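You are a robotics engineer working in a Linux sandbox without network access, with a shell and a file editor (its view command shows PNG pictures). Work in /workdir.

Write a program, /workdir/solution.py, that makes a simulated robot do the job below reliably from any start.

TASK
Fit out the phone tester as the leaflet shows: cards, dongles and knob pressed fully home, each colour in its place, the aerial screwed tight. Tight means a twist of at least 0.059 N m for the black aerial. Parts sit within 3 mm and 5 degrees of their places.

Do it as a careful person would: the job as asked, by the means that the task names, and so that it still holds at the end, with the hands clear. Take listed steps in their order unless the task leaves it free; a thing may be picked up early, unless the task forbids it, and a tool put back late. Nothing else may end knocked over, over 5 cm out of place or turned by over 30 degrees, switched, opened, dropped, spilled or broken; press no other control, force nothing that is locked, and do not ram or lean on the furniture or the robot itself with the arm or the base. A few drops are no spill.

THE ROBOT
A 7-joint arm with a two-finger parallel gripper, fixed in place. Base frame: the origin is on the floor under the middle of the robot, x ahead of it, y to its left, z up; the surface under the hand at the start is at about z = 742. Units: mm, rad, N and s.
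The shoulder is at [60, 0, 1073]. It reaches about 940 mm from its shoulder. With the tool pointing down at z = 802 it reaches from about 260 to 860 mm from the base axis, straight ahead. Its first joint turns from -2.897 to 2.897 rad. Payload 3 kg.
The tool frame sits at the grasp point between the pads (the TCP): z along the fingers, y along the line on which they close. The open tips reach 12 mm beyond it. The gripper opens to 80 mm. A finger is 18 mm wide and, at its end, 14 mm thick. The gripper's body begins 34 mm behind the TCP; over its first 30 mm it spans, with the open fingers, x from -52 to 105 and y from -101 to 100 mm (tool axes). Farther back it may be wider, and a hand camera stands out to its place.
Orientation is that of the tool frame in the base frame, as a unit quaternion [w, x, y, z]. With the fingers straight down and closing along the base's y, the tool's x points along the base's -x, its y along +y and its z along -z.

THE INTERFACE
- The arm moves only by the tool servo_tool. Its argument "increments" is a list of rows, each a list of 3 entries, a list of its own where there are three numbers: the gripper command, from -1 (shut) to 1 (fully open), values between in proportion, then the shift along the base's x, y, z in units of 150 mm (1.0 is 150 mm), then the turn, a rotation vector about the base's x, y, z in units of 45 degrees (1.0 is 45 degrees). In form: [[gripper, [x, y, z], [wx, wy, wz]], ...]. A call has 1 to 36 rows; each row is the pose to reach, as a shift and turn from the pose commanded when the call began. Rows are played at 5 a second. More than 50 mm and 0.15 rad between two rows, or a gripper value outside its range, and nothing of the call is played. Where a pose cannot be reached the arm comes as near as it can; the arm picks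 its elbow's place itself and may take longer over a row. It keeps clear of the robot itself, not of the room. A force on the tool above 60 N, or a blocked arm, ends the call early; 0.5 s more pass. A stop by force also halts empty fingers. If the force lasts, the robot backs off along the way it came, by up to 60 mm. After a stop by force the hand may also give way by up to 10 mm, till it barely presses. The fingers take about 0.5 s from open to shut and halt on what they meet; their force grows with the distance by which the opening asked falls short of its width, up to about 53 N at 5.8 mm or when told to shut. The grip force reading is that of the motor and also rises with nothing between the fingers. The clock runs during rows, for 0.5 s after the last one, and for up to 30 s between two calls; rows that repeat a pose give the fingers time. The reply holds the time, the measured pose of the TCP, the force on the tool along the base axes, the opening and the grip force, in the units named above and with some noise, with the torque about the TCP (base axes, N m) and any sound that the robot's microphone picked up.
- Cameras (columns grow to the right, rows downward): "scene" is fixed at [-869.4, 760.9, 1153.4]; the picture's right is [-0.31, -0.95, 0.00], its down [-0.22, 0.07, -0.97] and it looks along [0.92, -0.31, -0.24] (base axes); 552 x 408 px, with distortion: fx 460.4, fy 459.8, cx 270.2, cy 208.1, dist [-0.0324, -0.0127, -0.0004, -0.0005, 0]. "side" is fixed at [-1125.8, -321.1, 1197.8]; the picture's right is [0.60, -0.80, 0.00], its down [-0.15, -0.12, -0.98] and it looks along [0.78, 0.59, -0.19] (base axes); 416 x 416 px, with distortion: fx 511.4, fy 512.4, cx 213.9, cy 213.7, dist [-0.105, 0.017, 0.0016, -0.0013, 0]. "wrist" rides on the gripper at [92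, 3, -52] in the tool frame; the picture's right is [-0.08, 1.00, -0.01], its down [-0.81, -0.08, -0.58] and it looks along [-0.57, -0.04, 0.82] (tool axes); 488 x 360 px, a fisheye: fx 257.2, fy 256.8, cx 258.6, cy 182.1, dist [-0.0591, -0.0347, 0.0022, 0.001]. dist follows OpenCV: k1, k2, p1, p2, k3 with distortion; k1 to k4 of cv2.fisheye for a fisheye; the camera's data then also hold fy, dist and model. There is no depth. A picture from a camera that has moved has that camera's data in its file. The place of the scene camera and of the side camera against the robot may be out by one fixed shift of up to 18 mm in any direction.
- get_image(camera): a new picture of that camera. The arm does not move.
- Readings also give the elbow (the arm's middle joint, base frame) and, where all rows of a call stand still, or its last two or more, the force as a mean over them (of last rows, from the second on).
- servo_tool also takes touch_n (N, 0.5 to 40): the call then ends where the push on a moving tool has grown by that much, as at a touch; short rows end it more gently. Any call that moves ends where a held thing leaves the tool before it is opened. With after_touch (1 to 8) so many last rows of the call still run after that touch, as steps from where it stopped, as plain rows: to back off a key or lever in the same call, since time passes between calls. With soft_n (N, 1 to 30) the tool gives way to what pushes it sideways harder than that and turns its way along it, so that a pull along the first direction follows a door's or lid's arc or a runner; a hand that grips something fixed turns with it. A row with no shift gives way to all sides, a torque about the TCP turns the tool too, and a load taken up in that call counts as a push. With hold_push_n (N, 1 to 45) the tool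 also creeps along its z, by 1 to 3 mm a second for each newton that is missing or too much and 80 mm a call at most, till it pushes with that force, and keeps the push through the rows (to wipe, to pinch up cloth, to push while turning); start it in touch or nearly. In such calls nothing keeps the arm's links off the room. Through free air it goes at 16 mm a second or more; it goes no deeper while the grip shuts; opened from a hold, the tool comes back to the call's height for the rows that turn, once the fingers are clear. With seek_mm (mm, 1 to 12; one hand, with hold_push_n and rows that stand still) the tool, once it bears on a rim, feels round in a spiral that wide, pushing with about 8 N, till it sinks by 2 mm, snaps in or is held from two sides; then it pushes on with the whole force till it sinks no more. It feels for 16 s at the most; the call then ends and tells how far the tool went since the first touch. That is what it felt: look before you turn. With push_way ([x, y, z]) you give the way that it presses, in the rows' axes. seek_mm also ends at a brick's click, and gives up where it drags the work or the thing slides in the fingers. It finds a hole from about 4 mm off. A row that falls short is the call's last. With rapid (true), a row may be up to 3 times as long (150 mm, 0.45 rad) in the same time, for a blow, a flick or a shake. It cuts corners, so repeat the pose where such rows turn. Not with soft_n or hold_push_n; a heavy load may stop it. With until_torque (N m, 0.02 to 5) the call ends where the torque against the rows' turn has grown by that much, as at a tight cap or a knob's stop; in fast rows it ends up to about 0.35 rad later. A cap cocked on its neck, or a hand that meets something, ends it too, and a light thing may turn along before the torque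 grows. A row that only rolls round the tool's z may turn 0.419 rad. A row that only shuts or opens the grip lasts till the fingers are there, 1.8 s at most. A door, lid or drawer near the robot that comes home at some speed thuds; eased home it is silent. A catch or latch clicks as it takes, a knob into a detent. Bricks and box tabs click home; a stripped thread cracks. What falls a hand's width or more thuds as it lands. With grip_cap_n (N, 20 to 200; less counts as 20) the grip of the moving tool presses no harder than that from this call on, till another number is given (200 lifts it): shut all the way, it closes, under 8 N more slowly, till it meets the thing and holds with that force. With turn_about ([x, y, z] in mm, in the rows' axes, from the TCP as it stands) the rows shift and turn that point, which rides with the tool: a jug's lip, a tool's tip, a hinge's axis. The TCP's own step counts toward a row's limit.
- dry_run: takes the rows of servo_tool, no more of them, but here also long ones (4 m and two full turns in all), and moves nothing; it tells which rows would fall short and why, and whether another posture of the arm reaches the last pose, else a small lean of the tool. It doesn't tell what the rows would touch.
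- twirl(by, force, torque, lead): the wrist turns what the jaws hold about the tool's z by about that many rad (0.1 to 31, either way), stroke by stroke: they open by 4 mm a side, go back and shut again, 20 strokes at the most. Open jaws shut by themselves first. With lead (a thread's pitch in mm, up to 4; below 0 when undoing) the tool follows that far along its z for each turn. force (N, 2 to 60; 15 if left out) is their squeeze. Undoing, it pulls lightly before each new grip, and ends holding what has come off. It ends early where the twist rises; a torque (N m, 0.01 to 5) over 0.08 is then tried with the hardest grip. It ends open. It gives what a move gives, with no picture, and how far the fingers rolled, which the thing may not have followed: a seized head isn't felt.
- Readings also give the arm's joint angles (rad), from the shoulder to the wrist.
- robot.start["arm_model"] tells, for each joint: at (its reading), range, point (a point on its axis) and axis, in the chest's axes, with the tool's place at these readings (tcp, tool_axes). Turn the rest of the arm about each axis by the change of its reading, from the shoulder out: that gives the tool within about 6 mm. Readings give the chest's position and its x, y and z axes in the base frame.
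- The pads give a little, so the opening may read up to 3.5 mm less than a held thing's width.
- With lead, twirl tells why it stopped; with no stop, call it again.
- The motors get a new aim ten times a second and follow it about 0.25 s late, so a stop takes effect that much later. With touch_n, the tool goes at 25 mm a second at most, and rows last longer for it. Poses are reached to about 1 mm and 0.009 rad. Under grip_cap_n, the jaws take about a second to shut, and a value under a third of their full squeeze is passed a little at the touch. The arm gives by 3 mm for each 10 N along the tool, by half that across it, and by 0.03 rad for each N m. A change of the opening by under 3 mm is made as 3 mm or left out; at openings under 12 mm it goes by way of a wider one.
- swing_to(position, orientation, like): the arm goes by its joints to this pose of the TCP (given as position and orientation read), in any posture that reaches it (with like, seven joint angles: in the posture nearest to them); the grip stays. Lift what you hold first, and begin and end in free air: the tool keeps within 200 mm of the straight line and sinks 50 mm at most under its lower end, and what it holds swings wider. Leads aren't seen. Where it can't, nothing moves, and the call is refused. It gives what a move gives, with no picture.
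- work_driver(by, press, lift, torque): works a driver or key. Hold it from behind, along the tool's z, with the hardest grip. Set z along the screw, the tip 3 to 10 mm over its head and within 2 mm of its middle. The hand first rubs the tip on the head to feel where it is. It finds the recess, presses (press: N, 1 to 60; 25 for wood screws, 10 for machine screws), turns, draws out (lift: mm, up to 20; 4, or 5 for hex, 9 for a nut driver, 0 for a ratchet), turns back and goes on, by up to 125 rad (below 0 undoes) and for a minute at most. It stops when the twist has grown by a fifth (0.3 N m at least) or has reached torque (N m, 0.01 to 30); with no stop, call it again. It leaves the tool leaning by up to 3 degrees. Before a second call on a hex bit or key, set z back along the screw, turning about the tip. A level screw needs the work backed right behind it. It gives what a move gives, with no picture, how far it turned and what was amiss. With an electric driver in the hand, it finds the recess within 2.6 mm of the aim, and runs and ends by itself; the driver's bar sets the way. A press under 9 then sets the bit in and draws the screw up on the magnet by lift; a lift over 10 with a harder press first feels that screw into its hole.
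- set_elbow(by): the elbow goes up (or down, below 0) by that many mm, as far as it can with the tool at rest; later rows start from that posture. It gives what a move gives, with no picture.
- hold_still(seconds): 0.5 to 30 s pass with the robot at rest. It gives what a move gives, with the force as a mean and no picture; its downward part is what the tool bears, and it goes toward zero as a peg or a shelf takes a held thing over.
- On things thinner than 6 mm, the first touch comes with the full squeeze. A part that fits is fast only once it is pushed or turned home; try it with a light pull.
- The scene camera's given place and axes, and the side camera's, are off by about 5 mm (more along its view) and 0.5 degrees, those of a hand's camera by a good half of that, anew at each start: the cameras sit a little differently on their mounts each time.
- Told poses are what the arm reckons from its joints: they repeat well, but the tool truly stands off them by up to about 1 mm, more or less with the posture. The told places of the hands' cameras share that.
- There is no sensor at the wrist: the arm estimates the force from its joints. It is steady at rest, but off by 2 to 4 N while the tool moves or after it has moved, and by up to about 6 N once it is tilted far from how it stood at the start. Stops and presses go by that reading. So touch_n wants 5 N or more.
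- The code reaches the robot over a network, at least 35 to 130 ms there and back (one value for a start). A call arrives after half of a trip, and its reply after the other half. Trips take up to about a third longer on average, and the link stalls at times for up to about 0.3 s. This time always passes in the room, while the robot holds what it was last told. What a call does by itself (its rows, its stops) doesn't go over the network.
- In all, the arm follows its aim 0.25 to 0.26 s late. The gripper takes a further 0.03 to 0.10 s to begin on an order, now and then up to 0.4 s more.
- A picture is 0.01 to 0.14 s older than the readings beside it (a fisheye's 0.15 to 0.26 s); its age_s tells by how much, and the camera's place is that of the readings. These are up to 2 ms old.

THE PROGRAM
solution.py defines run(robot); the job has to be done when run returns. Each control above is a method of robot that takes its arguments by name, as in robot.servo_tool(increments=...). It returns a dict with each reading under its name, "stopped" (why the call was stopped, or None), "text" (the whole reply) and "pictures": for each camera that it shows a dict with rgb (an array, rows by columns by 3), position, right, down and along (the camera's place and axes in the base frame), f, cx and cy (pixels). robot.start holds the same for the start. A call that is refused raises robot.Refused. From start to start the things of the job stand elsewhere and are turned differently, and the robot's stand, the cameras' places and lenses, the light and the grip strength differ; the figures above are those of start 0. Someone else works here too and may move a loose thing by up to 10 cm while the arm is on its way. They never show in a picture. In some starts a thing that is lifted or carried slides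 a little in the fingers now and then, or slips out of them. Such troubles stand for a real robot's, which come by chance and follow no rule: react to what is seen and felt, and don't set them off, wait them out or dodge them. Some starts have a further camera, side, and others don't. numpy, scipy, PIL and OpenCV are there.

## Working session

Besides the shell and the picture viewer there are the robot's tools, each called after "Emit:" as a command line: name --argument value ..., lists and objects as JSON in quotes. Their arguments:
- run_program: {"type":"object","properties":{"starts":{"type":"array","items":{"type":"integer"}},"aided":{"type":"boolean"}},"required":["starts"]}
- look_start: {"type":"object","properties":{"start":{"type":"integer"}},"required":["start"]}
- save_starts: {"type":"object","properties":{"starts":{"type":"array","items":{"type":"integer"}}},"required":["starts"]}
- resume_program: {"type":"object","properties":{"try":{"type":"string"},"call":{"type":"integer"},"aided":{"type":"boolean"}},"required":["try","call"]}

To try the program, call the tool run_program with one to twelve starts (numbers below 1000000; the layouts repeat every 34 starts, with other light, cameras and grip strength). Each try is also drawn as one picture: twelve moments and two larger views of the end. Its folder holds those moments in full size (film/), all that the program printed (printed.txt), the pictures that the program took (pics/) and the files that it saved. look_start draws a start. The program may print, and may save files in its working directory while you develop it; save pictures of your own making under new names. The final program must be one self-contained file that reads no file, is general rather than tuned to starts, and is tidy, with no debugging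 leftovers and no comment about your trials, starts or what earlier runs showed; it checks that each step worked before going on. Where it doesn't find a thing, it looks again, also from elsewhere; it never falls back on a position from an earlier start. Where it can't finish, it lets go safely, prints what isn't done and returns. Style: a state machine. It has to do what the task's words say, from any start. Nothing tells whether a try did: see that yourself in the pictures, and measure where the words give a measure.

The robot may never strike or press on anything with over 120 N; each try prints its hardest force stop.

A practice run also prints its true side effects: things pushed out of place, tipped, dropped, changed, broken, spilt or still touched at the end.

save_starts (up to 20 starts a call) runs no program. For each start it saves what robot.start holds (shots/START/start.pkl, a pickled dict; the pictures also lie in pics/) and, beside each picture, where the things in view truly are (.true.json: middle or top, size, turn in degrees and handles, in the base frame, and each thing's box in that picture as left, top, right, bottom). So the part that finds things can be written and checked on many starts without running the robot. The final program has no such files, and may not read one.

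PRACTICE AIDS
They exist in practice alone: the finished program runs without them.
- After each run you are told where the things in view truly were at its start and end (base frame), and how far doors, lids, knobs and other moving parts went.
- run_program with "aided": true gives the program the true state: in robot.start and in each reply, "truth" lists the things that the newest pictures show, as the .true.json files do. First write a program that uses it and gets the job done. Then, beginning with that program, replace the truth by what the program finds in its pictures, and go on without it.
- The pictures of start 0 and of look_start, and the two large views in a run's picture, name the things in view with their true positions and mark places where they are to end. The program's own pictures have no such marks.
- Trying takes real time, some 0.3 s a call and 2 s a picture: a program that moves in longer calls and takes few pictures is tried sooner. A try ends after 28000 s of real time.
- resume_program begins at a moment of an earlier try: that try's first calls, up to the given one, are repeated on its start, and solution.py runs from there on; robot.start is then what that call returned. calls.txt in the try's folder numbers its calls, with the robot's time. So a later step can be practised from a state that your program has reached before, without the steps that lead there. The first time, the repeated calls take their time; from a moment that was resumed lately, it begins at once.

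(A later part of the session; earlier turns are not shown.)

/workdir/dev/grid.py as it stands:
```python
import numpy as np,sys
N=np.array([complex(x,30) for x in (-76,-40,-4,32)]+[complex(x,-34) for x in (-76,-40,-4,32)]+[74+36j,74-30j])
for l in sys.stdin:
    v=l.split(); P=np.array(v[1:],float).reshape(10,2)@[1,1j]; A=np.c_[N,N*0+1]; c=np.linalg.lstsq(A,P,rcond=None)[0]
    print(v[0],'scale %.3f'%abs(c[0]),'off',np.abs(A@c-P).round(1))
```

Emit:
run_program --starts '[282,283,284,285,286,287,288,289,290,291,292,293]'

```text
start 282: the program ran to its end; ended at 627 s after 350 calls; force stops 0; side effects: none; picture: runs/055_start282/film.png
truly, at the start (base frame, mm): green test card middle [451.0, 504.0, 774.0], turned 56.0 degrees; red test card middle [427.0, 467.0, 774.0], turned -124.0 degrees; black test card middle [476.0, 541.0, 774.0], turned -124.0 degrees; blue test card middle [401.0, 429.0, 774.0], turned -124.0 degrees; yellow dongle middle [784.0, 335.0, 777.0], turned -124.0 degrees; purple dongle middle [709.0, 224.0, 777.0], turned -124.0 degrees; white dongle middle [734.0, 261.0, 777.0], turned 56.0 degrees; orange dongle middle [759.0, 298.0, 777.0], turned 56.0 degrees; black aerial middle [567.0, 258.0, 789.0], turned -37.0 degrees; silver knob middle [773.0, 378.0, 754.0], turned -134.0 degrees
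truly, at the end (base frame, mm): green test card middle [563.0, 462.0, 796.0], turned -34.0 degrees; red test card middle [592.0, 442.0, 796.0], turned -34.0 degrees; black test card middle [621.0, 423.0, 796.0], turned -34.0 degrees; blue test card middle [650.0, 403.0, 796.0], turned -34.0 degrees; yellow dongle middle [528.0, 410.0, 796.0], turned 146.0 degrees; purple dongle middle [557.0, 391.0, 796.0], turned 146.0 degrees; white dongle middle [586.0, 371.0, 796.0], turned -34.0 degrees; orange dongle middle [615.0, 351.0, 796.0], turned -34.0 degrees; black aerial middle [687.0, 385.0, 815.0], turned -46.0 degrees; silver knob middle [651.0, 332.0, 783.0], turned -90.0 degrees; tester leaflet middle [836.0, 544.0, 879.0], turned -35.0 degrees; duster middle [888.0, 185.0, 767.0], its own corners [[921.0, 176.0, 747.0], [911.0, 270.0, 748.0], [948.0, 230.0, 767.0], [854.0, 86.0, 747.0]], 19% lying open
The tester is fitted out.

start 283: the program ran to its end; ended at 665 s after 338 calls; force stops 0; side effects: none; picture: runs/055_start283/film.png
truly, at the start (base frame, mm): green test card middle [602.0, -90.0, 764.0], turned 9.0 degrees; red test card middle [647.0, -83.0, 764.0], turned -171.0 degrees; black test card middle [514.0, -104.0, 764.0], turned 9.0 degrees; blue test card middle [559.0, -97.0, 764.0], turned 9.0 degrees; yellow dongle middle [616.0, -463.0, 767.0], turned 9.0 degrees; orange dongle middle [660.0, -456.0, 767.0], turned 9.0 degrees; white dongle middle [571.0, -470.0, 767.0], turned 9.0 degrees; purple dongle middle [705.0, -449.0, 767.0], turned 9.0 degrees; black aerial middle [493.0, -343.0, 779.0], turned -77.0 degrees; silver knob middle [441.0, -171.0, 744.0], turned 15.0 degrees
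truly, at the end (base frame, mm): green test card middle [647.0, -200.0, 787.0], turned -81.0 degrees; red test card middle [653.0, -235.0, 787.0], turned -81.0 degrees; black test card middle [658.0, -270.0, 787.0], turned -81.0 degrees; blue test card middle [664.0, -305.0, 787.0], turned -81.0 degrees; yellow dongle middle [586.0, -210.0, 786.0], turned 99.0 degrees; orange dongle middle [591.0, -245.0, 786.0], turned 99.0 degrees; white dongle middle [597.0, -280.0, 786.0], turned 99.0 degrees; purple dongle middle [602.0, -314.0, 786.0], turned -81.0 degrees; black aerial middle [676.0, -344.0, 806.0], turned -122.0 degrees; silver knob middle [612.0, -354.0, 773.0], turned 90.0 degrees; tester leaflet middle [925.0, -269.0, 865.0], turned -93.0 degrees; duster middle [666.0, -627.0, 757.0], its own corners [[681.0, -658.0, 737.0], [743.0, -587.0, 737.0], [739.0, -641.0, 757.0], [570.0, -670.0, 737.0]], 19% lying open
The tester is fitted out.

start 284: the program ran to its end; ended at 687 s after 364 calls; force stops 0; side effects: none; picture: runs/055_start284/film.png
truly, at the start (base frame, mm): green test card middle [533.0, -73.0, 763.0], turned 15.0 degrees; red test card middle [623.0, -50.0, 763.0], turned 15.0 degrees; black test card middle [668.0, -38.0, 763.0], turned -165.0 degrees; blue test card middle [579.0, -61.0, 763.0], turned 15.0 degrees; yellow dongle middle [718.0, -407.0, 765.0], turned 15.0 degrees; orange dongle middle [763.0, -395.0, 765.0], turned 15.0 degrees; white dongle middle [627.0, -431.0, 765.0], turned 15.0 degrees; purple dongle middle [673.0, -419.0, 765.0], turned 15.0 degrees; black aerial middle [542.0, -304.0, 778.0], turned -75.0 degrees; silver knob middle [756.0, -356.0, 742.0], turned -103.0 degrees
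truly, at the end (base frame, mm): green test card middle [679.0, -151.0, 786.0], turned -75.0 degrees; red test card middle [688.0, -187.0, 786.0], turned -75.0 degrees; black test card middle [698.0, -222.0, 786.0], turned -75.0 degrees; blue test card middle [707.0, -258.0, 786.0], turned -75.0 degrees; yellow dongle middle [616.0, -168.0, 786.0], turned 105.0 degrees; orange dongle middle [625.0, -203.0, 786.0], turned 105.0 degrees; white dongle middle [634.0, -239.0, 786.0], turned 105.0 degrees; purple dongle middle [644.0, -274.0, 786.0], turned 105.0 degrees; black aerial middle [723.0, -297.0, 806.0], turned -6.0 degrees; silver knob middle [658.0, -315.0, 773.0], turned 67.0 degrees; tester leaflet middle [914.0, -186.0, 862.0], turned -96.0 degrees; duster middle [740.0, -578.0, 755.0], its own corners [[758.0, -607.0, 735.0], [813.0, -529.0, 735.0], [814.0, -584.0, 755.0], [649.0, -630.0, 735.0]], 19% lying open
PICK knob: the hand met something
The tester is fitted out.

start 285: the program ran to its end; ended at 681 s after 343 calls; force stops 0; side effects: none; picture: runs/055_start285/film.png
truly, at the start (base frame, mm): green test card middle [104.0, 721.0, 769.0], turned 36.0 degrees; red test card middle [67.0, 694.0, 769.0], turned 36.0 degrees; black test card middle [141.0, 748.0, 769.0], turned -144.0 degrees; blue test card middle [30.0, 666.0, 769.0], turned 36.0 degrees; yellow dongle middle [323.0, 423.0, 772.0], turned -144.0 degrees; orange dongle middle [286.0, 396.0, 772.0], turned -144.0 degrees; white dongle middle [361.0, 450.0, 772.0], turned 36.0 degrees; purple dongle middle [249.0, 368.0, 772.0], turned 36.0 degrees; black aerial middle [122.0, 455.0, 785.0], turned -54.0 degrees; silver knob middle [-21.0,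 565.0, 749.0], turned 15.0 degrees; duster middle [407.0, 273.0, 762.0], its own corners [[435.0, 253.0, 742.0], [457.0, 345.0, 742.0], [478.0, 294.0, 762.0], [341.0, 191.0, 742.0]], 19% lying open; tester leaflet middle [469.0, 702.0, 883.0], turned -42.0 degrees
truly, at the end (base frame, mm): green test card middle [194.0, 645.0, 792.0], turned -54.0 degrees; red test card middle [215.0, 616.0, 792.0], turned -54.0 degrees; black test card middle [236.0, 587.0, 792.0], turned -54.0 degrees; blue test card middle [258.0, 558.0, 792.0], turned -54.0 degrees; yellow dongle middle [141.0, 607.0, 792.0], turned -54.0 degrees; orange dongle middle [163.0, 578.0, 792.0], turned 126.0 degrees; white dongle middle [185.0, 549.0, 792.0], turned -54.0 degrees; purple dongle middle [206.0, 520.0, 792.0], turned -54.0 degrees; black aerial middle [287.0, 528.0, 812.0], turned 124.0 degrees; silver knob middle [234.0, 488.0, 779.0], turned 1.0 degrees; tester leaflet middle [469.0, 702.0, 883.0], turned -42.0 degrees; duster middle [407.0, 273.0, 762.0], its own corners [[435.0, 253.0, 742.0], [457.0, 345.0, 742.0], [478.0, 294.0, 762.0], [341.0, 191.0, 742.0]], 19% lying open
The tester is fitted out.

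start 286: the program ran to its end; ended at 935 s after 506 calls; force stops 0; side effects: none; picture: runs/055_start286/film.png
truly, at the start (base frame, mm): green test card middle [285.0, 602.0, 773.0], turned 81.0 degrees; red test card middle [278.0, 556.0, 773.0], turned 81.0 degrees; black test card middle [292.0, 649.0, 773.0], turned -99.0 degrees; blue test card middle [271.0, 509.0, 773.0], turned 81.0 degrees; yellow dongle middle [644.0, 500.0, 775.0], turned 81.0 degrees; purple dongle middle [658.0, 594.0, 775.0], turned 81.0 degrees; white dongle middle [637.0, 453.0, 775.0], turned 81.0 degrees; orange dongle middle [651.0, 547.0, 775.0], turned 81.0 degrees; black aerial middle [478.0, 432.0, 788.0], turned -4.0 degrees; silver knob middle [317.0, 693.0, 751.0], turned -55.0 degrees
truly, at the end (base frame, mm): green test card middle [400.0, 613.0, 796.0], turned -9.0 degrees; red test card middle [437.0, 607.0, 796.0], turned -9.0 degrees; black test card middle [473.0, 601.0, 796.0], turned -9.0 degrees; blue test card middle [510.0, 596.0, 796.0], turned -9.0 degrees; yellow dongle middle [390.0, 548.0, 796.0], turned -9.0 degrees; purple dongle middle [427.0, 542.0, 796.0], turned -9.0 degrees; white dongle middle [464.0, 536.0, 796.0], turned -9.0 degrees; orange dongle middle [500.0, 531.0, 796.0], turned -9.0 degrees; black aerial middle [553.0, 595.0, 816.0], turned -120.0 degrees; silver knob middle [543.0, 528.0, 782.0], turned 4.0 degrees; tester leaflet middle [564.0, 836.0, 886.0], turned -8.0 degrees; duster middle [816.0, 499.0, 764.0], its own corners [[850.0, 504.0, 744.0], [801.0, 585.0, 745.0], [851.0, 565.0, 764.0], [828.0, 394.0, 744.0]], 19% lying open
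PICK purple dongle: it slipped out of the fingers
CARRY white dongle: it slipped out of the fingers
PICK white dongle: the jaws did not close on it
The tester is fitted out.

start 287: the program ran to its end; ended at 750 s after 401 calls; force stops 0; side effects: none; picture: runs/055_start287/film.png
truly, at the start (base frame, mm): green test card middle [93.0, 630.0, 758.0], turned 98.0 degrees; red test card middle [106.0, 545.0, 758.0], turned 98.0 degrees; black test card middle [99.0, 588.0, 758.0], turned 98.0 degrees; blue test card middle [87.0, 674.0, 758.0], turned -82.0 degrees; yellow dongle middle [453.0, 727.0, 761.0], turned 98.0 degrees; orange dongle middle [459.0, 684.0, 761.0], turned 98.0 degrees; white dongle middle [472.0, 598.0, 761.0], turned 98.0 degrees; purple dongle middle [466.0, 641.0, 761.0], turned 98.0 degrees; black aerial middle [329.0, 517.0, 773.0], turned 13.0 degrees; silver knob middle [467.0, 518.0, 739.0], turned 20.0 degrees
truly, at the end (base frame, mm): green test card middle [206.0, 674.0, 781.0], turned 8.0 degrees; red test card middle [240.0, 679.0, 780.0], turned 8.0 degrees; black test card middle [274.0, 684.0, 780.0], turned 8.0 degrees; blue test card middle [308.0, 689.0, 780.0], turned 8.0 degrees; yellow dongle middle [215.0, 614.0, 780.0], turned 8.0 degrees; orange dongle middle [249.0, 619.0, 780.0], turned 8.0 degrees; white dongle middle [282.0, 624.0, 780.0], turned 8.0 degrees; purple dongle middle [316.0, 629.0, 780.0], turned 8.0 degrees; black aerial middle [346.0, 700.0, 799.0], turned -166.0 degrees; silver knob middle [355.0, 638.0, 768.0], turned 96.0 degrees; tester leaflet middle [196.0, 864.0, 856.0], turned 13.0 degrees; duster middle [631.0, 688.0, 753.0], its own corners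 [[662.0, 703.0, 732.0], [591.0, 766.0, 733.0], [646.0, 761.0, 753.0], [672.0, 591.0, 732.0]], 19% lying open
The tester is fitted out.

start 288: the program ran to its end; ended at 734 s after 421 calls; force stops 0; side effects: none; picture: runs/055_start288/film.png
truly, at the start (base frame, mm): green test card middle [459.0, 507.0, 765.0], turned 53.0 degrees; red test card middle [405.0, 436.0, 765.0], turned 53.0 degrees; black test card middle [486.0, 543.0, 765.0], turned -127.0 degrees; blue test card middle [433.0, 472.0, 765.0], turned 53.0 degrees; yellow dongle middle [728.0, 249.0, 768.0], turned 53.0 degrees; purple dongle middle [755.0, 285.0, 768.0], turned -127.0 degrees; white dongle middle [782.0, 321.0, 768.0], turned 53.0 degrees; orange dongle middle [701.0, 213.0, 768.0], turned -127.0 degrees; black aerial middle [553.0, 258.0, 780.0], turned -37.0 degrees; silver knob middle [516.0, 238.0, 745.0], turned 62.0 degrees
truly, at the end (base frame, mm): green test card middle [568.0, 460.0, 788.0], turned -37.0 degrees; red test card middle [596.0, 438.0, 788.0], turned -37.0 degrees; black test card middle [624.0, 417.0, 788.0], turned -37.0 degrees; blue test card middle [652.0, 396.0, 788.0], turned -37.0 degrees; yellow dongle middle [531.0, 410.0, 787.0], turned -37.0 degrees; purple dongle middle [559.0, 389.0, 787.0], turned 143.0 degrees; white dongle middle [587.0, 367.0, 787.0], turned -37.0 degrees; orange dongle middle [614.0, 346.0, 787.0], turned 143.0 degrees; black aerial middle [688.0, 376.0, 807.0], turned 54.0 degrees; silver knob middle [650.0, 324.0, 775.0], turned 17.0 degrees; tester leaflet middle [797.0, 596.0, 880.0], turned -55.0 degrees; duster middle [878.0, 165.0, 759.0], its own corners [[910.0, 154.0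, 738.0], [906.0, 248.0, 739.0], [940.0, 206.0, 759.0], [838.0, 68.0, 738.0]], 19% lying open
The tester is fitted out.

start 289: the program ran to its end; ended at 660 s after 350 calls; force stops 0; side effects: none; picture: runs/055_start289/film.png
truly, at the start (base frame, mm): green test card middle [64.0, 557.0, 769.0], turned -88.0 degrees; red test card middle [61.0, 643.0, 769.0], turned 92.0 degrees; black test card middle [65.0, 513.0, 769.0], turned -88.0 degrees; blue test card middle [62.0, 600.0, 769.0], turned -88.0 degrees; yellow dongle middle [434.0, 567.0, 772.0], turned 92.0 degrees; purple dongle middle [431.0, 654.0, 772.0], turned 92.0 degrees; white dongle middle [435.0, 524.0, 772.0], turned 92.0 degrees; orange dongle middle [432.0, 611.0, 772.0], turned 92.0 degrees; black aerial middle [284.0, 461.0, 784.0], turned 5.0 degrees; silver knob middle [429.0, 453.0, 750.0], turned 67.0 degrees
truly, at the end (base frame, mm): green test card middle [180.0, 630.0, 791.0], turned 2.0 degrees; red test card middle [214.0, 631.0, 791.0], turned 2.0 degrees; black test card middle [248.0, 632.0, 791.0], turned 2.0 degrees; blue test card middle [282.0, 633.0, 791.0], turned 2.0 degrees; yellow dongle middle [181.0, 570.0, 791.0], turned 1.0 degrees; purple dongle middle [215.0, 571.0, 791.0], turned -178.0 degrees; white dongle middle [249.0, 572.0, 791.0], turned 2.0 degrees; orange dongle middle [284.0, 573.0, 791.0], turned 2.0 degrees; black aerial middle [321.0, 640.0, 810.0], turned 23.0 degrees; silver knob middle [323.0, 577.0, 778.0], turned 143.0 degrees; tester leaflet middle [250.0, 874.0, 883.0], turned -17.0 degrees; duster middle [603.0, 595.0, 763.0], its own corners [[636.0, 607.0, 743.0], [573.0, 677.0, 744.0], [626.0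, 666.0, 763.0], [633.0, 494.0, 743.0]], 19% lying open
The tester is fitted out.

start 290: the program ran to its end; ended at 674 s after 371 calls; force stops 0; side effects: none; picture: runs/055_start290/film.png
truly, at the start (base frame, mm): green test card middle [102.0, 715.0, 779.0], turned 95.0 degrees; red test card middle [106.0, 668.0, 779.0], turned 95.0 degrees; black test card middle [113.0, 573.0, 779.0], turned -85.0 degrees; blue test card middle [109.0, 621.0, 779.0], turned 95.0 degrees; yellow dongle middle [474.0, 697.0, 782.0], turned 95.0 degrees; orange dongle middle [471.0, 745.0, 782.0], turned 95.0 degrees; white dongle middle [482.0, 602.0, 782.0], turned 95.0 degrees; purple dongle middle [478.0, 650.0, 782.0], turned 95.0 degrees; black aerial middle [341.0, 542.0, 795.0], turned 5.0 degrees; silver knob middle [404.0, 528.0, 758.0], turned -151.0 degrees
truly, at the end (base frame, mm): green test card middle [214.0, 704.0, 803.0], turned 5.0 degrees; red test card middle [251.0, 707.0, 803.0], turned 5.0 degrees; black test card middle [289.0, 710.0, 803.0], turned 5.0 degrees; blue test card middle [326.0, 713.0, 803.0], turned 5.0 degrees; yellow dongle middle [220.0, 638.0, 803.0], turned 5.0 degrees; orange dongle middle [256.0, 641.0, 803.0], turned -175.0 degrees; white dongle middle [294.0, 644.0, 803.0], turned 5.0 degrees; purple dongle middle [331.0, 647.0, 803.0], turned 5.0 degrees; black aerial middle [369.0, 722.0, 823.0], turned 66.0 degrees; silver knob middle [374.0, 654.0, 789.0], turned -106.0 degrees; tester leaflet middle [336.0, 904.0, 893.0], turned 1.0 degrees; duster middle [646.0, 688.0, 771.0], its own corners [[678.0, 701.0, 751.0], [611.0, 769.0, 751.0], [665.0, 760.0, 771.0], [681.0, 589.0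, 751.0]], 19% lying open
The tester is fitted out.

start 291: the program ran to its end; ended at 623 s after 352 calls; force stops 0; side effects: none; picture: runs/055_start291/film.png
truly, at the start (base frame, mm): green test card middle [49.0, 567.0, 775.0], turned 95.0 degrees; red test card middle [53.0, 521.0, 775.0], turned 95.0 degrees; black test card middle [42.0, 656.0, 775.0], turned -85.0 degrees; blue test card middle [45.0, 612.0, 775.0], turned 95.0 degrees; yellow dongle middle [418.0, 596.0, 778.0], turned 95.0 degrees; orange dongle middle [414.0, 641.0, 778.0], turned 95.0 degrees; white dongle middle [421.0, 551.0, 778.0], turned 95.0 degrees; purple dongle middle [410.0, 686.0, 778.0], turned 95.0 degrees; black aerial middle [281.0, 488.0, 790.0], turned 5.0 degrees; silver knob middle [19.0, 757.0, 755.0], turned 54.0 degrees
truly, at the end (base frame, mm): green test card middle [158.0, 647.0, 798.0], turned 5.0 degrees; red test card middle [193.0, 651.0, 798.0], turned 5.0 degrees; black test card middle [229.0, 653.0, 798.0], turned 5.0 degrees; blue test card middle [264.0, 656.0, 798.0], turned 5.0 degrees; yellow dongle middle [163.0, 585.0, 798.0], turned 5.0 degrees; orange dongle middle [198.0, 588.0, 798.0], turned 5.0 degrees; white dongle middle [234.0, 591.0, 798.0], turned 5.0 degrees; purple dongle middle [269.0, 594.0, 798.0], turned 4.0 degrees; black aerial middle [304.0, 665.0, 817.0], turned 110.0 degrees; silver knob middle [310.0, 601.0, 785.0], turned -111.0 degrees; tester leaflet middle [267.0, 853.0, 887.0], turned 0.0 degrees; duster middle [585.0, 634.0, 768.0], its own corners [[617.0, 647.0, 748.0], [551.0, 714.0, 749.0], [605.0, 706.0, 768.0], [621.0, 535.0, 748.0]], 19% lying open
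The tester is fitted out.

start 292: the program ran to its end; ended at 616 s after 331 calls; force stops 0; side effects: none; picture: runs/055_start292/film.png
truly, at the start (base frame, mm): green test card middle [83.0, 593.0, 767.0], turned 91.0 degrees; red test card middle [84.0, 548.0, 767.0], turned -89.0 degrees; black test card middle [84.0, 501.0, 767.0], turned -89.0 degrees; blue test card middle [82.0, 640.0, 767.0], turned -89.0 degrees; yellow dongle middle [453.0, 601.0, 770.0], turned 91.0 degrees; orange dongle middle [452.0, 647.0, 770.0], turned 91.0 degrees; white dongle middle [454.0, 508.0, 770.0], turned 91.0 degrees; purple dongle middle [453.0, 554.0, 770.0], turned 91.0 degrees; black aerial middle [310.0, 455.0, 782.0], turned 1.0 degrees; silver knob middle [338.0, 400.0, 746.0], turned -155.0 degrees
truly, at the end (base frame, mm): green test card middle [196.0, 623.0, 790.0], turned 1.0 degrees; red test card middle [232.0, 624.0, 790.0], turned 1.0 degrees; black test card middle [268.0, 624.0, 790.0], turned 1.0 degrees; blue test card middle [304.0, 625.0, 790.0], turned 1.0 degrees; yellow dongle middle [197.0, 559.0, 790.0], turned 1.0 degrees; orange dongle middle [233.0, 559.0, 790.0], turned -179.0 degrees; white dongle middle [269.0, 560.0, 790.0], turned 1.0 degrees; purple dongle middle [305.0, 561.0, 790.0], turned 1.0 degrees; black aerial middle [346.0, 632.0, 810.0], turned 76.0 degrees; silver knob middle [348.0, 565.0, 777.0], turned -50.0 degrees; tester leaflet middle [316.0, 803.0, 879.0], turned -8.0 degrees; duster middle [623.0, 581.0, 759.0], its own corners [[656.0, 593.0, 739.0], [594.0, 664.0, 740.0], [647.0, 652.0, 759.0], [652.0, 480.0, 739.0]], 19% lying open
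The tester is fitted out.

start 293: the program ran to its end; ended at 669 s after 375 calls; force stops 0; side effects: none; picture: runs/055_start293/film.png
truly, at the start (base frame, mm): yellow dongle middle [628.0, -442.0, 759.0], turned 13.0 degrees; orange dongle middle [712.0, -422.0, 759.0], turned 13.0 degrees; white dongle middle [754.0, -413.0, 759.0], turned -167.0 degrees; purple dongle middle [670.0, -432.0, 759.0], turned -167.0 degrees; black aerial middle [541.0, -314.0, 771.0], turned -77.0 degrees; silver knob middle [706.0, -469.0, 738.0], turned -42.0 degrees
truly, at the end (base frame, mm): green test card middle [681.0, -172.0, 779.0], turned -77.0 degrees; red test card middle [688.0, -205.0, 779.0], turned -77.0 degrees; black test card middle [696.0, -237.0, 778.0], turned -77.0 degrees; blue test card middle [704.0, -270.0, 779.0], turned -77.0 degrees; yellow dongle middle [622.0, -185.0, 778.0], turned 103.0 degrees; orange dongle middle [630.0, -218.0, 778.0], turned 103.0 degrees; white dongle middle [638.0, -251.0, 778.0], turned -77.0 degrees; purple dongle middle [645.0, -284.0, 778.0], turned -77.0 degrees; black aerial middle [718.0, -307.0, 797.0], turned 14.0 degrees; silver knob middle [658.0, -322.0, 766.0], turned 93.0 degrees; tester leaflet middle [961.0, -251.0, 873.0], turned -66.0 degrees; duster middle [731.0, -593.0, 751.0], its own corners [[749.0, -623.0, 731.0], [806.0, -547.0, 731.0], [806.0, -601.0, 751.0], [639.0, -643.0, 731.0]], 19% lying open
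The tester is fitted out.
```

```bash
cd /workdir; cd dev; timeout 560 python3 audit.py '055*'; python3 - <<'E'
import cv2,numpy as np
a=cv2.imread('/workdir/v/audit_leaf.png'); b=cv2.imread('/workdir/v/audit_end.png')
h,w=a.shape[0]//3,a.shape[1]//4; H,W=b.shape[0]//3,b.shape[1]//4
t=[np.vstack([cv2.resize(a[i*h+160:i*h+290,j*w+110:j*w+270],(200,162)),cv2.resize(b[i*H:(i+1)*H,j*W:(j+1)*W],(200,200),interpolation=cv2.INTER_AREA)]) for i in range(3) for j in range(4)]
cv2.imwrite('/workdir/v/audit_both.png',np.vstack([np.hstack(t[:6]),np.hstack(t[6:])]))
E
```

```text
282 tilt [1 0 1 1 0 1 0 2 0] max off 1.0 min support 0.79
283 tilt [1 0 1 0 2 1 0 1 0] max off 0.6 min support 0.78
284 tilt [0 0 1 0 0 1 1 0 0] max off 1.0 min support 0.78
285 tilt [1 1 1 0 1 1 1 1 0] max off 1.6 min support 0.69
286 tilt [1 0 1 0 0 0 0 1 0] max off 0.8 min support 0.77
287 tilt [1 1 2 1 1 1 1 1 0] max off 1.2 min support 0.68
288 tilt [1 1 0 1 1 1 0 0 0] max off 0.8 min support 0.78
289 tilt [1 1 1 1 1 2 1 1 0] max off 2.2 min support 0.73
290 tilt [0 1 2 0 1 3 1 1 0] max off 1.7 min support 0.67
291 tilt [0 2 2 0 0 1 0 1 0] max off 1.0 min support 0.78
292 tilt [0 0 1 1 0 1 1 1 1] max off 1.0 min support 0.72
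293 tilt [0 1 1 1 1 1 1 2 0] max off 1.1 min support 0.72
```

View /workdir/v/audit_both.png

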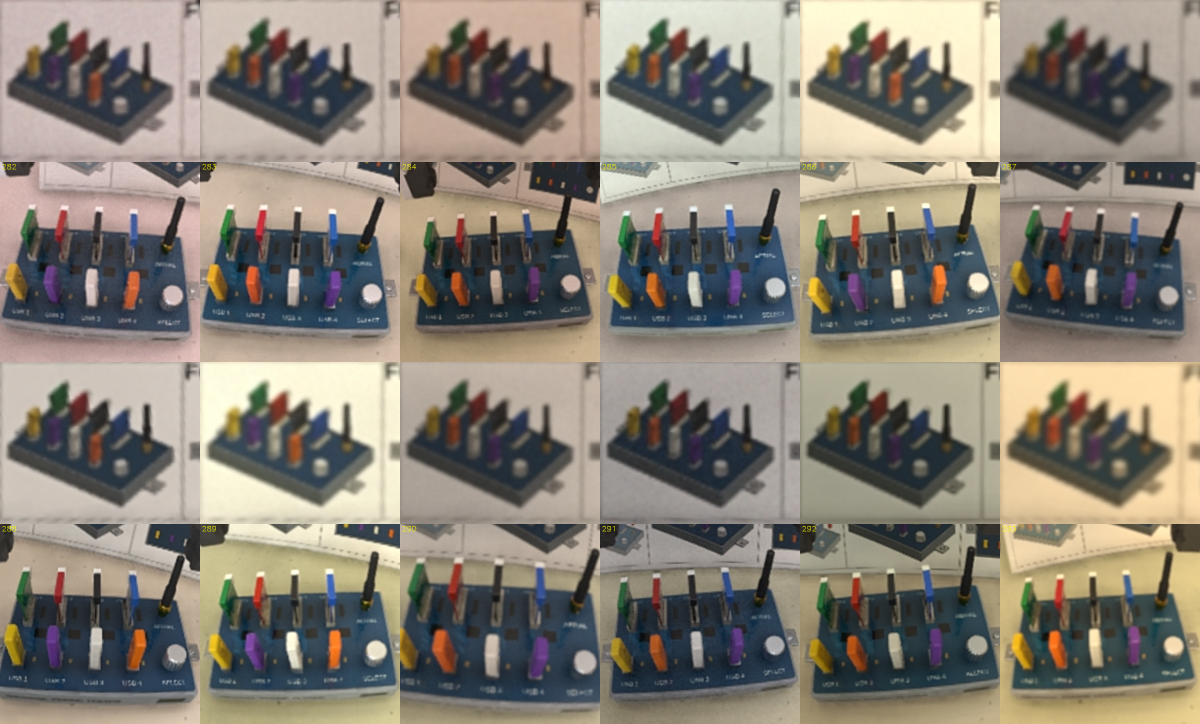

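Emit:
run_program --starts '[294,296,297,298,299,300,301,302,304,305]'

```text
start 294: the program ran to its end; ended at 699 s after 374 calls; force stops 0; side effects: none; picture: runs/056_start294/film.png
truly, at the start (base frame, mm): green test card middle [288.0, 627.0, 765.0], turned 77.0 degrees; red test card middle [265.0, 530.0, 765.0], turned 77.0 degrees; black test card middle [299.0, 676.0, 765.0], turned -103.0 degrees; blue test card middle [276.0, 579.0, 765.0], turned 77.0 degrees; yellow dongle middle [659.0, 591.0, 768.0], turned 77.0 degrees; purple dongle middle [637.0, 494.0, 768.0], turned 77.0 degrees; white dongle middle [625.0, 446.0, 768.0], turned 77.0 degrees; orange dongle middle [648.0, 543.0, 768.0], turned 77.0 degrees; black aerial middle [474.0, 435.0, 782.0], turned -13.0 degrees; silver knob middle [418.0, 445.0, 743.0], turned -175.0 degrees
truly, at the end (base frame, mm): green test card middle [399.0, 629.0, 790.0], turned -13.0 degrees; red test card middle [436.0, 620.0, 790.0], turned -13.0 degrees; black test card middle [474.0, 612.0, 790.0], turned -13.0 degrees; blue test card middle [513.0, 603.0, 790.0], turned -13.0 degrees; yellow dongle middle [383.0, 562.0, 790.0], turned -13.0 degrees; purple dongle middle [421.0, 553.0, 790.0], turned -13.0 degrees; white dongle middle [459.0, 544.0, 790.0], turned -13.0 degrees; orange dongle middle [497.0, 535.0, 790.0], turned -13.0 degrees; black aerial middle [558.0, 599.0, 811.0], turned 133.0 degrees; silver knob middle [542.0, 529.0, 776.0], turned -40.0 degrees; tester leaflet middle [491.0, 837.0, 859.0], turned -13.0 degrees; duster middle [808.0, 481.0, 755.0], its own corners [[843.0, 484.0, 735.0], [800.0, 568.0, 736.0], [849.0, 544.0, 755.0],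 [812.0, 376.0, 735.0]], 19% lying open
The tester is fitted out.

start 296: the program ran to its end; ended at 717 s after 376 calls; force stops 0; side effects: none; picture: runs/056_start296/film.png
truly, at the start (base frame, mm): green test card middle [55.0, 566.0, 771.0], turned -86.0 degrees; red test card middle [49.0, 660.0, 771.0], turned 94.0 degrees; black test card middle [58.0, 517.0, 771.0], turned -86.0 degrees; blue test card middle [52.0, 612.0, 771.0], turned -86.0 degrees; yellow dongle middle [424.0, 588.0, 774.0], turned 94.0 degrees; purple dongle middle [419.0, 683.0, 774.0], turned 94.0 degrees; white dongle middle [422.0, 636.0, 774.0], turned -86.0 degrees; orange dongle middle [427.0, 541.0, 774.0], turned -86.0 degrees; black aerial middle [282.0, 474.0, 787.0], turned -2.0 degrees; silver knob middle [287.0, 531.0, 750.0], turned 27.0 degrees
truly, at the end (base frame, mm): green test card middle [162.0, 647.0, 795.0], turned 4.0 degrees; red test card middle [199.0, 649.0, 795.0], turned 4.0 degrees; black test card middle [236.0, 652.0, 795.0], turned 4.0 degrees; blue test card middle [273.0, 654.0, 795.0], turned 4.0 degrees; yellow dongle middle [166.0, 581.0, 795.0], turned 4.0 degrees; purple dongle middle [203.0, 583.0, 795.0], turned 3.0 degrees; white dongle middle [240.0, 585.0, 795.0], turned -176.0 degrees; orange dongle middle [277.0, 588.0, 795.0], turned -176.0 degrees; black aerial middle [316.0, 663.0, 815.0], turned -132.0 degrees; silver knob middle [320.0, 595.0, 781.0], turned 74.0 degrees; tester leaflet middle [182.0, 872.0, 865.0], turned -4.0 degrees; duster middle [593.0, 624.0, 763.0], its own corners [[625.0, 636.0, 743.0], [560.0, 705.0, 743.0], [614.0, 695.0, 763.0], [626.0, 524.0, 743.0]], 19%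 lying open
CARRY purple dongle: it slipped out of the fingers
The tester is fitted out.

start 297: the program ran to its end; ended at 707 s after 360 calls; force stops 0; side effects: none; picture: runs/056_start297/film.png
truly, at the start (base frame, mm): green test card middle [133.0, 580.0, 771.0], turned 90.0 degrees; red test card middle [132.0, 534.0, 771.0], turned 90.0 degrees; black test card middle [133.0, 626.0, 771.0], turned -90.0 degrees; blue test card middle [132.0, 488.0, 771.0], turned 90.0 degrees; yellow dongle middle [503.0, 578.0, 773.0], turned 90.0 degrees; orange dongle middle [502.0, 486.0, 773.0], turned -90.0 degrees; white dongle middle [503.0, 624.0, 773.0], turned 90.0 degrees; purple dongle middle [502.0, 532.0, 773.0], turned -90.0 degrees; black aerial middle [357.0, 436.0, 786.0], turned 0.0 degrees; silver knob middle [444.0, 475.0, 750.0], turned 154.0 degrees
truly, at the end (base frame, mm): green test card middle [247.0, 607.0, 794.0], turned 0.0 degrees; red test card middle [283.0, 607.0, 794.0], turned 0.0 degrees; black test card middle [319.0, 607.0, 794.0], turned 0.0 degrees; blue test card middle [355.0, 606.0, 794.0], turned 0.0 degrees; yellow dongle middle [247.0, 543.0, 793.0], turned -1.0 degrees; orange dongle middle [282.0, 543.0, 793.0], turned 179.0 degrees; white dongle middle [318.0, 543.0, 793.0], turned -1.0 degrees; purple dongle middle [354.0, 542.0, 793.0], turned 179.0 degrees; black aerial middle [397.0, 612.0, 813.0], turned 118.0 degrees; silver knob middle [396.0, 546.0, 780.0], turned -131.0 degrees; tester leaflet middle [330.0, 844.0, 868.0], turned -5.0 degrees; duster middle [673.0, 555.0, 763.0], its own corners [[706.0, 565.0, 743.0], [645.0, 638.0, 743.0], [698.0, 625.0, 763.0], [699.0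, 453.0, 743.0]], 19% lying open
The tester is fitted out.

start 298: the program ran to its end; ended at 641 s after 353 calls; force stops 0; side effects: none; picture: runs/056_start298/film.png
truly, at the start (base frame, mm): green test card middle [254.0, 504.0, 770.0], turned -103.0 degrees; red test card middle [244.0, 462.0, 770.0], turned 77.0 degrees; black test card middle [274.0, 588.0, 770.0], turned -103.0 degrees; blue test card middle [264.0, 547.0, 770.0], turned -103.0 degrees; yellow dongle middle [604.0, 378.0, 772.0], turned 77.0 degrees; purple dongle middle [634.0, 504.0, 772.0], turned 77.0 degrees; white dongle middle [624.0, 462.0, 772.0], turned -103.0 degrees; orange dongle middle [614.0, 420.0, 772.0], turned -103.0 degrees; black aerial middle [450.0, 357.0, 784.0], turned -13.0 degrees; silver knob middle [427.0, 400.0, 751.0], turned 126.0 degrees
truly, at the end (base frame, mm): green test card middle [385.0, 545.0, 792.0], turned -13.0 degrees; red test card middle [418.0, 538.0, 791.0], turned -13.0 degrees; black test card middle [451.0, 530.0, 791.0], turned -13.0 degrees; blue test card middle [484.0, 522.0, 792.0], turned -13.0 degrees; yellow dongle middle [372.0, 487.0, 791.0], turned -13.0 degrees; purple dongle middle [405.0, 479.0, 791.0], turned -13.0 degrees; white dongle middle [438.0, 472.0, 791.0], turned 167.0 degrees; orange dongle middle [471.0, 464.0, 791.0], turned 167.0 degrees; black aerial middle [524.0, 519.0, 810.0], turned -36.0 degrees; silver knob middle [510.0, 458.0, 779.0], turned -159.0 degrees; tester leaflet middle [587.0, 696.0, 884.0], turned 0.0 degrees; duster middle [785.0, 403.0, 764.0], its own corners [[820.0, 406.0, 744.0], [777.0, 490.0, 744.0], [826.0, 466.0, 764.0], [788.0, 298.0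, 744.0]], 19% lying open
The tester is fitted out.

start 299: the program ran to its end; ended at 672 s after 397 calls; force stops 1, the hardest at 60 N; side effects: none; picture: runs/056_start299/film.png
truly, at the start (base frame, mm): green test card middle [84.0, 591.0, 773.0], turned -79.0 degrees; red test card middle [93.0, 544.0, 773.0], turned 101.0 degrees; black test card middle [67.0, 683.0, 773.0], turned -79.0 degrees; blue test card middle [76.0, 637.0, 773.0], turned -79.0 degrees; yellow dongle middle [439.0, 706.0, 776.0], turned 101.0 degrees; purple dongle middle [431.0, 752.0, 776.0], turned 101.0 degrees; white dongle middle [457.0, 614.0, 776.0], turned 101.0 degrees; orange dongle middle [448.0, 660.0, 776.0], turned 101.0 degrees; black aerial middle [324.0, 538.0, 789.0], turned 11.0 degrees; silver knob middle [363.0, 605.0, 752.0], turned 45.0 degrees
truly, at the end (base frame, mm): green test card middle [181.0, 685.0, 797.0], turned 11.0 degrees; red test card middle [217.0, 692.0, 797.0], turned 11.0 degrees; black test card middle [253.0, 698.0, 797.0], turned 11.0 degrees; blue test card middle [290.0, 705.0, 797.0], turned 11.0 degrees; yellow dongle middle [193.0, 621.0, 797.0], turned 11.0 degrees; purple dongle middle [229.0, 627.0, 797.0], turned 11.0 degrees; white dongle middle [265.0, 634.0, 797.0], turned 11.0 degrees; orange dongle middle [302.0, 641.0, 797.0], turned 11.0 degrees; black aerial middle [331.0, 719.0, 817.0], turned -154.0 degrees; silver knob middle [343.0, 653.0, 783.0], turned 135.0 degrees; tester leaflet middle [232.0, 937.0, 879.0], turned 19.0 degrees; duster middle [611.0, 716.0, 765.0], its own corners [[641.0, 732.0, 745.0], [568.0, 792.0, 745.0], [622.0, 790.0, 765.0], [656.0, 621.0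, 745.0]], 19% lying open
The tester is fitted out.

start 300: the program ran to its end; ended at 611 s after 340 calls; force stops 0; side effects: none; picture: runs/056_start300/film.png
truly, at the start (base frame, mm): green test card middle [29.0, 586.0, 772.0], turned -84.0 degrees; red test card middle [34.0, 542.0, 772.0], turned 96.0 degrees; black test card middle [20.0, 672.0, 772.0], turned -84.0 degrees; blue test card middle [25.0, 629.0, 772.0], turned -84.0 degrees; yellow dongle middle [397.0, 625.0, 775.0], turned 96.0 degrees; orange dongle middle [392.0, 669.0, 775.0], turned 96.0 degrees; white dongle middle [402.0, 581.0, 775.0], turned 96.0 degrees; purple dongle middle [388.0, 713.0, 775.0], turned 96.0 degrees; black aerial middle [266.0, 503.0, 787.0], turned 5.0 degrees; silver knob middle [334.0, 750.0, 752.0], turned -126.0 degrees
truly, at the end (base frame, mm): green test card middle [138.0, 668.0, 794.0], turned 6.0 degrees; red test card middle [172.0, 672.0, 794.0], turned 6.0 degrees; black test card middle [207.0, 676.0, 794.0], turned 6.0 degrees; blue test card middle [241.0, 679.0, 794.0], turned 6.0 degrees; yellow dongle middle [145.0, 607.0, 794.0], turned 6.0 degrees; orange dongle middle [179.0, 611.0, 794.0], turned 6.0 degrees; white dongle middle [213.0, 615.0, 794.0], turned 6.0 degrees; purple dongle middle [248.0, 619.0, 794.0], turned 6.0 degrees; black aerial middle [281.0, 689.0, 813.0], turned -71.0 degrees; silver knob middle [287.0, 626.0, 781.0], turned -66.0 degrees; tester leaflet middle [232.0, 943.0, 876.0], turned -9.0 degrees; duster middle [564.0, 666.0, 766.0], its own corners [[596.0, 680.0, 745.0], [527.0, 746.0, 746.0], [581.0, 739.0, 766.0], [602.0, 568.0, 745.0]], 19% lying open
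The tester is fitted out.

start 301: the program ran to its end; ended at 607 s after 324 calls; force stops 0; side effects: none; picture: runs/056_start301/film.png
truly, at the start (base frame, mm): green test card middle [131.0, 679.0, 761.0], turned 90.0 degrees; red test card middle [131.0, 634.0, 761.0], turned -90.0 degrees; black test card middle [132.0, 588.0, 761.0], turned 90.0 degrees; blue test card middle [131.0, 724.0, 761.0], turned 90.0 degrees; yellow dongle middle [501.0, 635.0, 763.0], turned 90.0 degrees; purple dongle middle [501.0, 726.0, 763.0], turned 90.0 degrees; white dongle middle [502.0, 590.0, 763.0], turned 90.0 degrees; orange dongle middle [501.0, 681.0, 763.0], turned 90.0 degrees; black aerial middle [357.0, 537.0, 776.0], turned 0.0 degrees; silver knob middle [248.0, 549.0, 740.0], turned -45.0 degrees
truly, at the end (base frame, mm): green test card middle [246.0, 706.0, 783.0], turned 0.0 degrees; red test card middle [282.0, 707.0, 783.0], turned 0.0 degrees; black test card middle [317.0, 706.0, 783.0], turned 0.0 degrees; blue test card middle [353.0, 707.0, 783.0], turned 0.0 degrees; yellow dongle middle [246.0, 643.0, 783.0], turned 0.0 degrees; purple dongle middle [282.0, 644.0, 783.0], turned -180.0 degrees; white dongle middle [317.0, 644.0, 783.0], turned 0.0 degrees; orange dongle middle [353.0, 644.0, 783.0], turned -179.0 degrees; black aerial middle [394.0, 713.0, 803.0], turned 111.0 degrees; silver knob middle [394.0, 648.0, 770.0], turned 15.0 degrees; tester leaflet middle [377.0, 909.0, 875.0], turned 2.0 degrees; duster middle [671.0, 660.0, 754.0], its own corners [[704.0, 671.0, 733.0], [643.0, 743.0, 734.0], [696.0, 731.0, 754.0], [699.0, 559.0, 733.0]], 19% lying open
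The tester is fitted out.

start 302: the program ran to its end; ended at 683 s after 347 calls; force stops 0; side effects: none; picture: runs/056_start302/film.png
truly, at the start (base frame, mm): green test card middle [54.0, 633.0, 770.0], turned -129.0 degrees; red test card middle [84.0, 669.0, 770.0], turned 51.0 degrees; black test card middle [114.0, 707.0, 770.0], turned -129.0 degrees; blue test card middle [23.0, 595.0, 770.0], turned -129.0 degrees; yellow dongle middle [401.0, 473.0, 773.0], turned -129.0 degrees; orange dongle middle [340.0, 399.0, 773.0], turned -129.0 degrees; white dongle middle [310.0, 361.0, 773.0], turned 51.0 degrees; purple dongle middle [371.0, 436.0, 773.0], turned 51.0 degrees; black aerial middle [167.0, 416.0, 786.0], turned -39.0 degrees; silver knob middle [402.0, 289.0, 748.0], turned 145.0 degrees
truly, at the end (base frame, mm): green test card middle [187.0, 621.0, 794.0], turned -39.0 degrees; red test card middle [216.0, 597.0, 794.0], turned -39.0 degrees; black test card middle [245.0, 574.0, 794.0], turned -39.0 degrees; blue test card middle [275.0, 550.0, 794.0], turned -39.0 degrees; yellow dongle middle [145.0, 569.0, 794.0], turned -40.0 degrees; orange dongle middle [174.0, 546.0, 793.0], turned 141.0 degrees; white dongle middle [203.0, 522.0, 793.0], turned -39.0 degrees; purple dongle middle [232.0, 498.0, 793.0], turned -39.0 degrees; black aerial middle [312.0, 527.0, 814.0], turned 169.0 degrees; silver knob middle [269.0, 473.0, 780.0], turned -155.0 degrees; tester leaflet middle [407.0, 692.0, 882.0], turned -51.0 degrees; duster middle [488.0, 310.0, 759.0], its own corners [[520.0, 298.0, 741.0], [519.0, 393.0, 741.0], [552.0, 349.0, 760.0], [445.0, 215.0, 742.0]], 19% lying open
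The tester is fitted out.

start 304: the program ran to its end; ended at 725 s after 393 calls; force stops 0; side effects: none; picture: runs/056_start304/film.png
truly, at the start (base frame, mm): green test card middle [305.0, 561.0, 762.0], turned 77.0 degrees; red test card middle [315.0, 605.0, 762.0], turned 77.0 degrees; black test card middle [284.0, 473.0, 762.0], turned -103.0 degrees; blue test card middle [295.0, 518.0, 762.0], turned 77.0 degrees; yellow dongle middle [654.0, 431.0, 765.0], turned 77.0 degrees; orange dongle middle [665.0, 475.0, 765.0], turned 77.0 degrees; white dongle middle [644.0, 387.0, 765.0], turned 77.0 degrees; purple dongle middle [675.0, 520.0, 765.0], turned 77.0 degrees; black aerial middle [481.0, 372.0, 777.0], turned -21.0 degrees; silver knob middle [380.0, 382.0, 742.0], turned -83.0 degrees
truly, at the end (base frame, mm): green test card middle [423.0, 561.0, 785.0], turned -13.0 degrees; red test card middle [458.0, 553.0, 785.0], turned -13.0 degrees; black test card middle [492.0, 544.0, 785.0], turned -13.0 degrees; blue test card middle [527.0, 536.0, 785.0], turned -13.0 degrees; yellow dongle middle [409.0, 500.0, 784.0], turned -14.0 degrees; orange dongle middle [443.0, 492.0, 784.0], turned -14.0 degrees; white dongle middle [478.0, 483.0, 784.0], turned -13.0 degrees; purple dongle middle [512.0, 475.0, 784.0], turned -14.0 degrees; black aerial middle [568.0, 532.0, 804.0], turned -100.0 degrees; silver knob middle [553.0, 469.0, 772.0], turned -34.0 degrees; tester leaflet middle [548.0, 770.0, 872.0], turned -16.0 degrees; duster middle [825.0, 415.0, 755.0], its own corners [[860.0, 417.0, 735.0], [818.0, 502.0, 735.0], [866.0, 477.0, 755.0], [828.0, 310.0, 735.0]], 19% lying open
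PICK knob: it is not where it was
The tester is fitted out.

start 305: the program ran to its end; ended at 709 s after 382 calls; force stops 0; side effects: none; picture: runs/056_start305/film.png
truly, at the start (base frame, mm): green test card middle [219.0, 659.0, 767.0], turned 89.0 degrees; red test card middle [217.0, 527.0, 767.0], turned 89.0 degrees; black test card middle [219.0, 615.0, 767.0], turned -91.0 degrees; blue test card middle [218.0, 572.0, 767.0], turned 89.0 degrees; yellow dongle middle [588.0, 566.0, 770.0], turned 89.0 degrees; purple dongle middle [589.0, 610.0, 770.0], turned -91.0 degrees; white dongle middle [587.0, 522.0, 770.0], turned 89.0 degrees; orange dongle middle [589.0, 654.0, 770.0], turned -91.0 degrees; black aerial middle [442.0, 470.0, 782.0], turned -1.0 degrees; silver knob middle [332.0, 492.0, 748.0], turned 162.0 degrees
truly, at the end (base frame, mm): green test card middle [336.0, 640.0, 789.0], turned -1.0 degrees; red test card middle [371.0, 640.0, 789.0], turned -1.0 degrees; black test card middle [405.0, 639.0, 789.0], turned -1.0 degrees; blue test card middle [440.0, 639.0, 789.0], turned -1.0 degrees; yellow dongle middle [336.0, 579.0, 789.0], turned -1.0 degrees; purple dongle middle [370.0, 579.0, 789.0], turned -1.0 degrees; white dongle middle [404.0, 578.0, 789.0], turned -1.0 degrees; orange dongle middle [439.0, 578.0, 789.0], turned -1.0 degrees; black aerial middle [480.0, 644.0, 808.0], turned -124.0 degrees; silver knob middle [479.0, 581.0, 777.0], turned -137.0 degrees; tester leaflet middle [534.0, 879.0, 873.0], turned -17.0 degrees; duster middle [759.0, 586.0, 761.0], its own corners [[792.0, 596.0, 741.0], [732.0, 670.0, 741.0], [785.0, 656.0, 761.0], [784.0, 484.0, 741.0]], 19%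 lying open
The tester is fitted out.
```

```bash
cd /workdir; cd dev; timeout 560 python3 audit.py '056*'; python3 - <<'E'
import cv2,numpy as np
a=cv2.imread('/workdir/v/audit_leaf.png'); b=cv2.imread('/workdir/v/audit_end.png')
h,w=a.shape[0]//3,a.shape[1]//4; H,W=b.shape[0]//3,b.shape[1]//4
t=[np.vstack([cv2.resize(a[i*h+160:i*h+290,j*w+110:j*w+270],(200,162)),cv2.resize(b[i*H:(i+1)*H,j*W:(j+1)*W],(200,200),interpolation=cv2.INTER_AREA)]) for i in range(3) for j in range(4)]
cv2.imwrite('/workdir/v/audit_both.png',np.vstack([np.hstack(t[:5]),np.hstack(t[5:10])]))
E
cd ..; grep -n -i "force\|stop" runs/056_start299/calls.txt | cut -c1-160 | head -8; grep -h twirl runs/056_start299/calls.txt | cut -c1-200
```

```text
294 tilt [1 0 2 1 1 1 0 0 0] max off 1.0 min support 0.80
296 tilt [0 1 0 1 0 0 1 1 0] max off 0.9 min support 0.72
297 tilt [0 0 1 0 0 1 0 0 0] max off 0.7 min support 0.77
298 tilt [1 1 1 1 0 1 1 1 1] max off 0.9 min support 0.74
299 tilt [1 1 2 0 1 2 1 1 0] max off 1.3 min support 0.76
300 tilt [1 1 1 1 1 0 0 2 0] max off 1.4 min support 0.74
301 tilt [0 1 0 1 0 3 0 0 0] max off 1.5 min support 0.76
302 tilt [1 1 1 0 0 1 1 1 0] max off 1.4 min support 0.75
304 tilt [1 1 1 0 1 1 1 2 0] max off 1.5 min support 0.76
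305 tilt [0 0 2 0 0 1 0 2 1] max off 0.8 min support 0.71
377 586.7 s twirl
380 632.4 s twirl
383 650.7 s twirl
```

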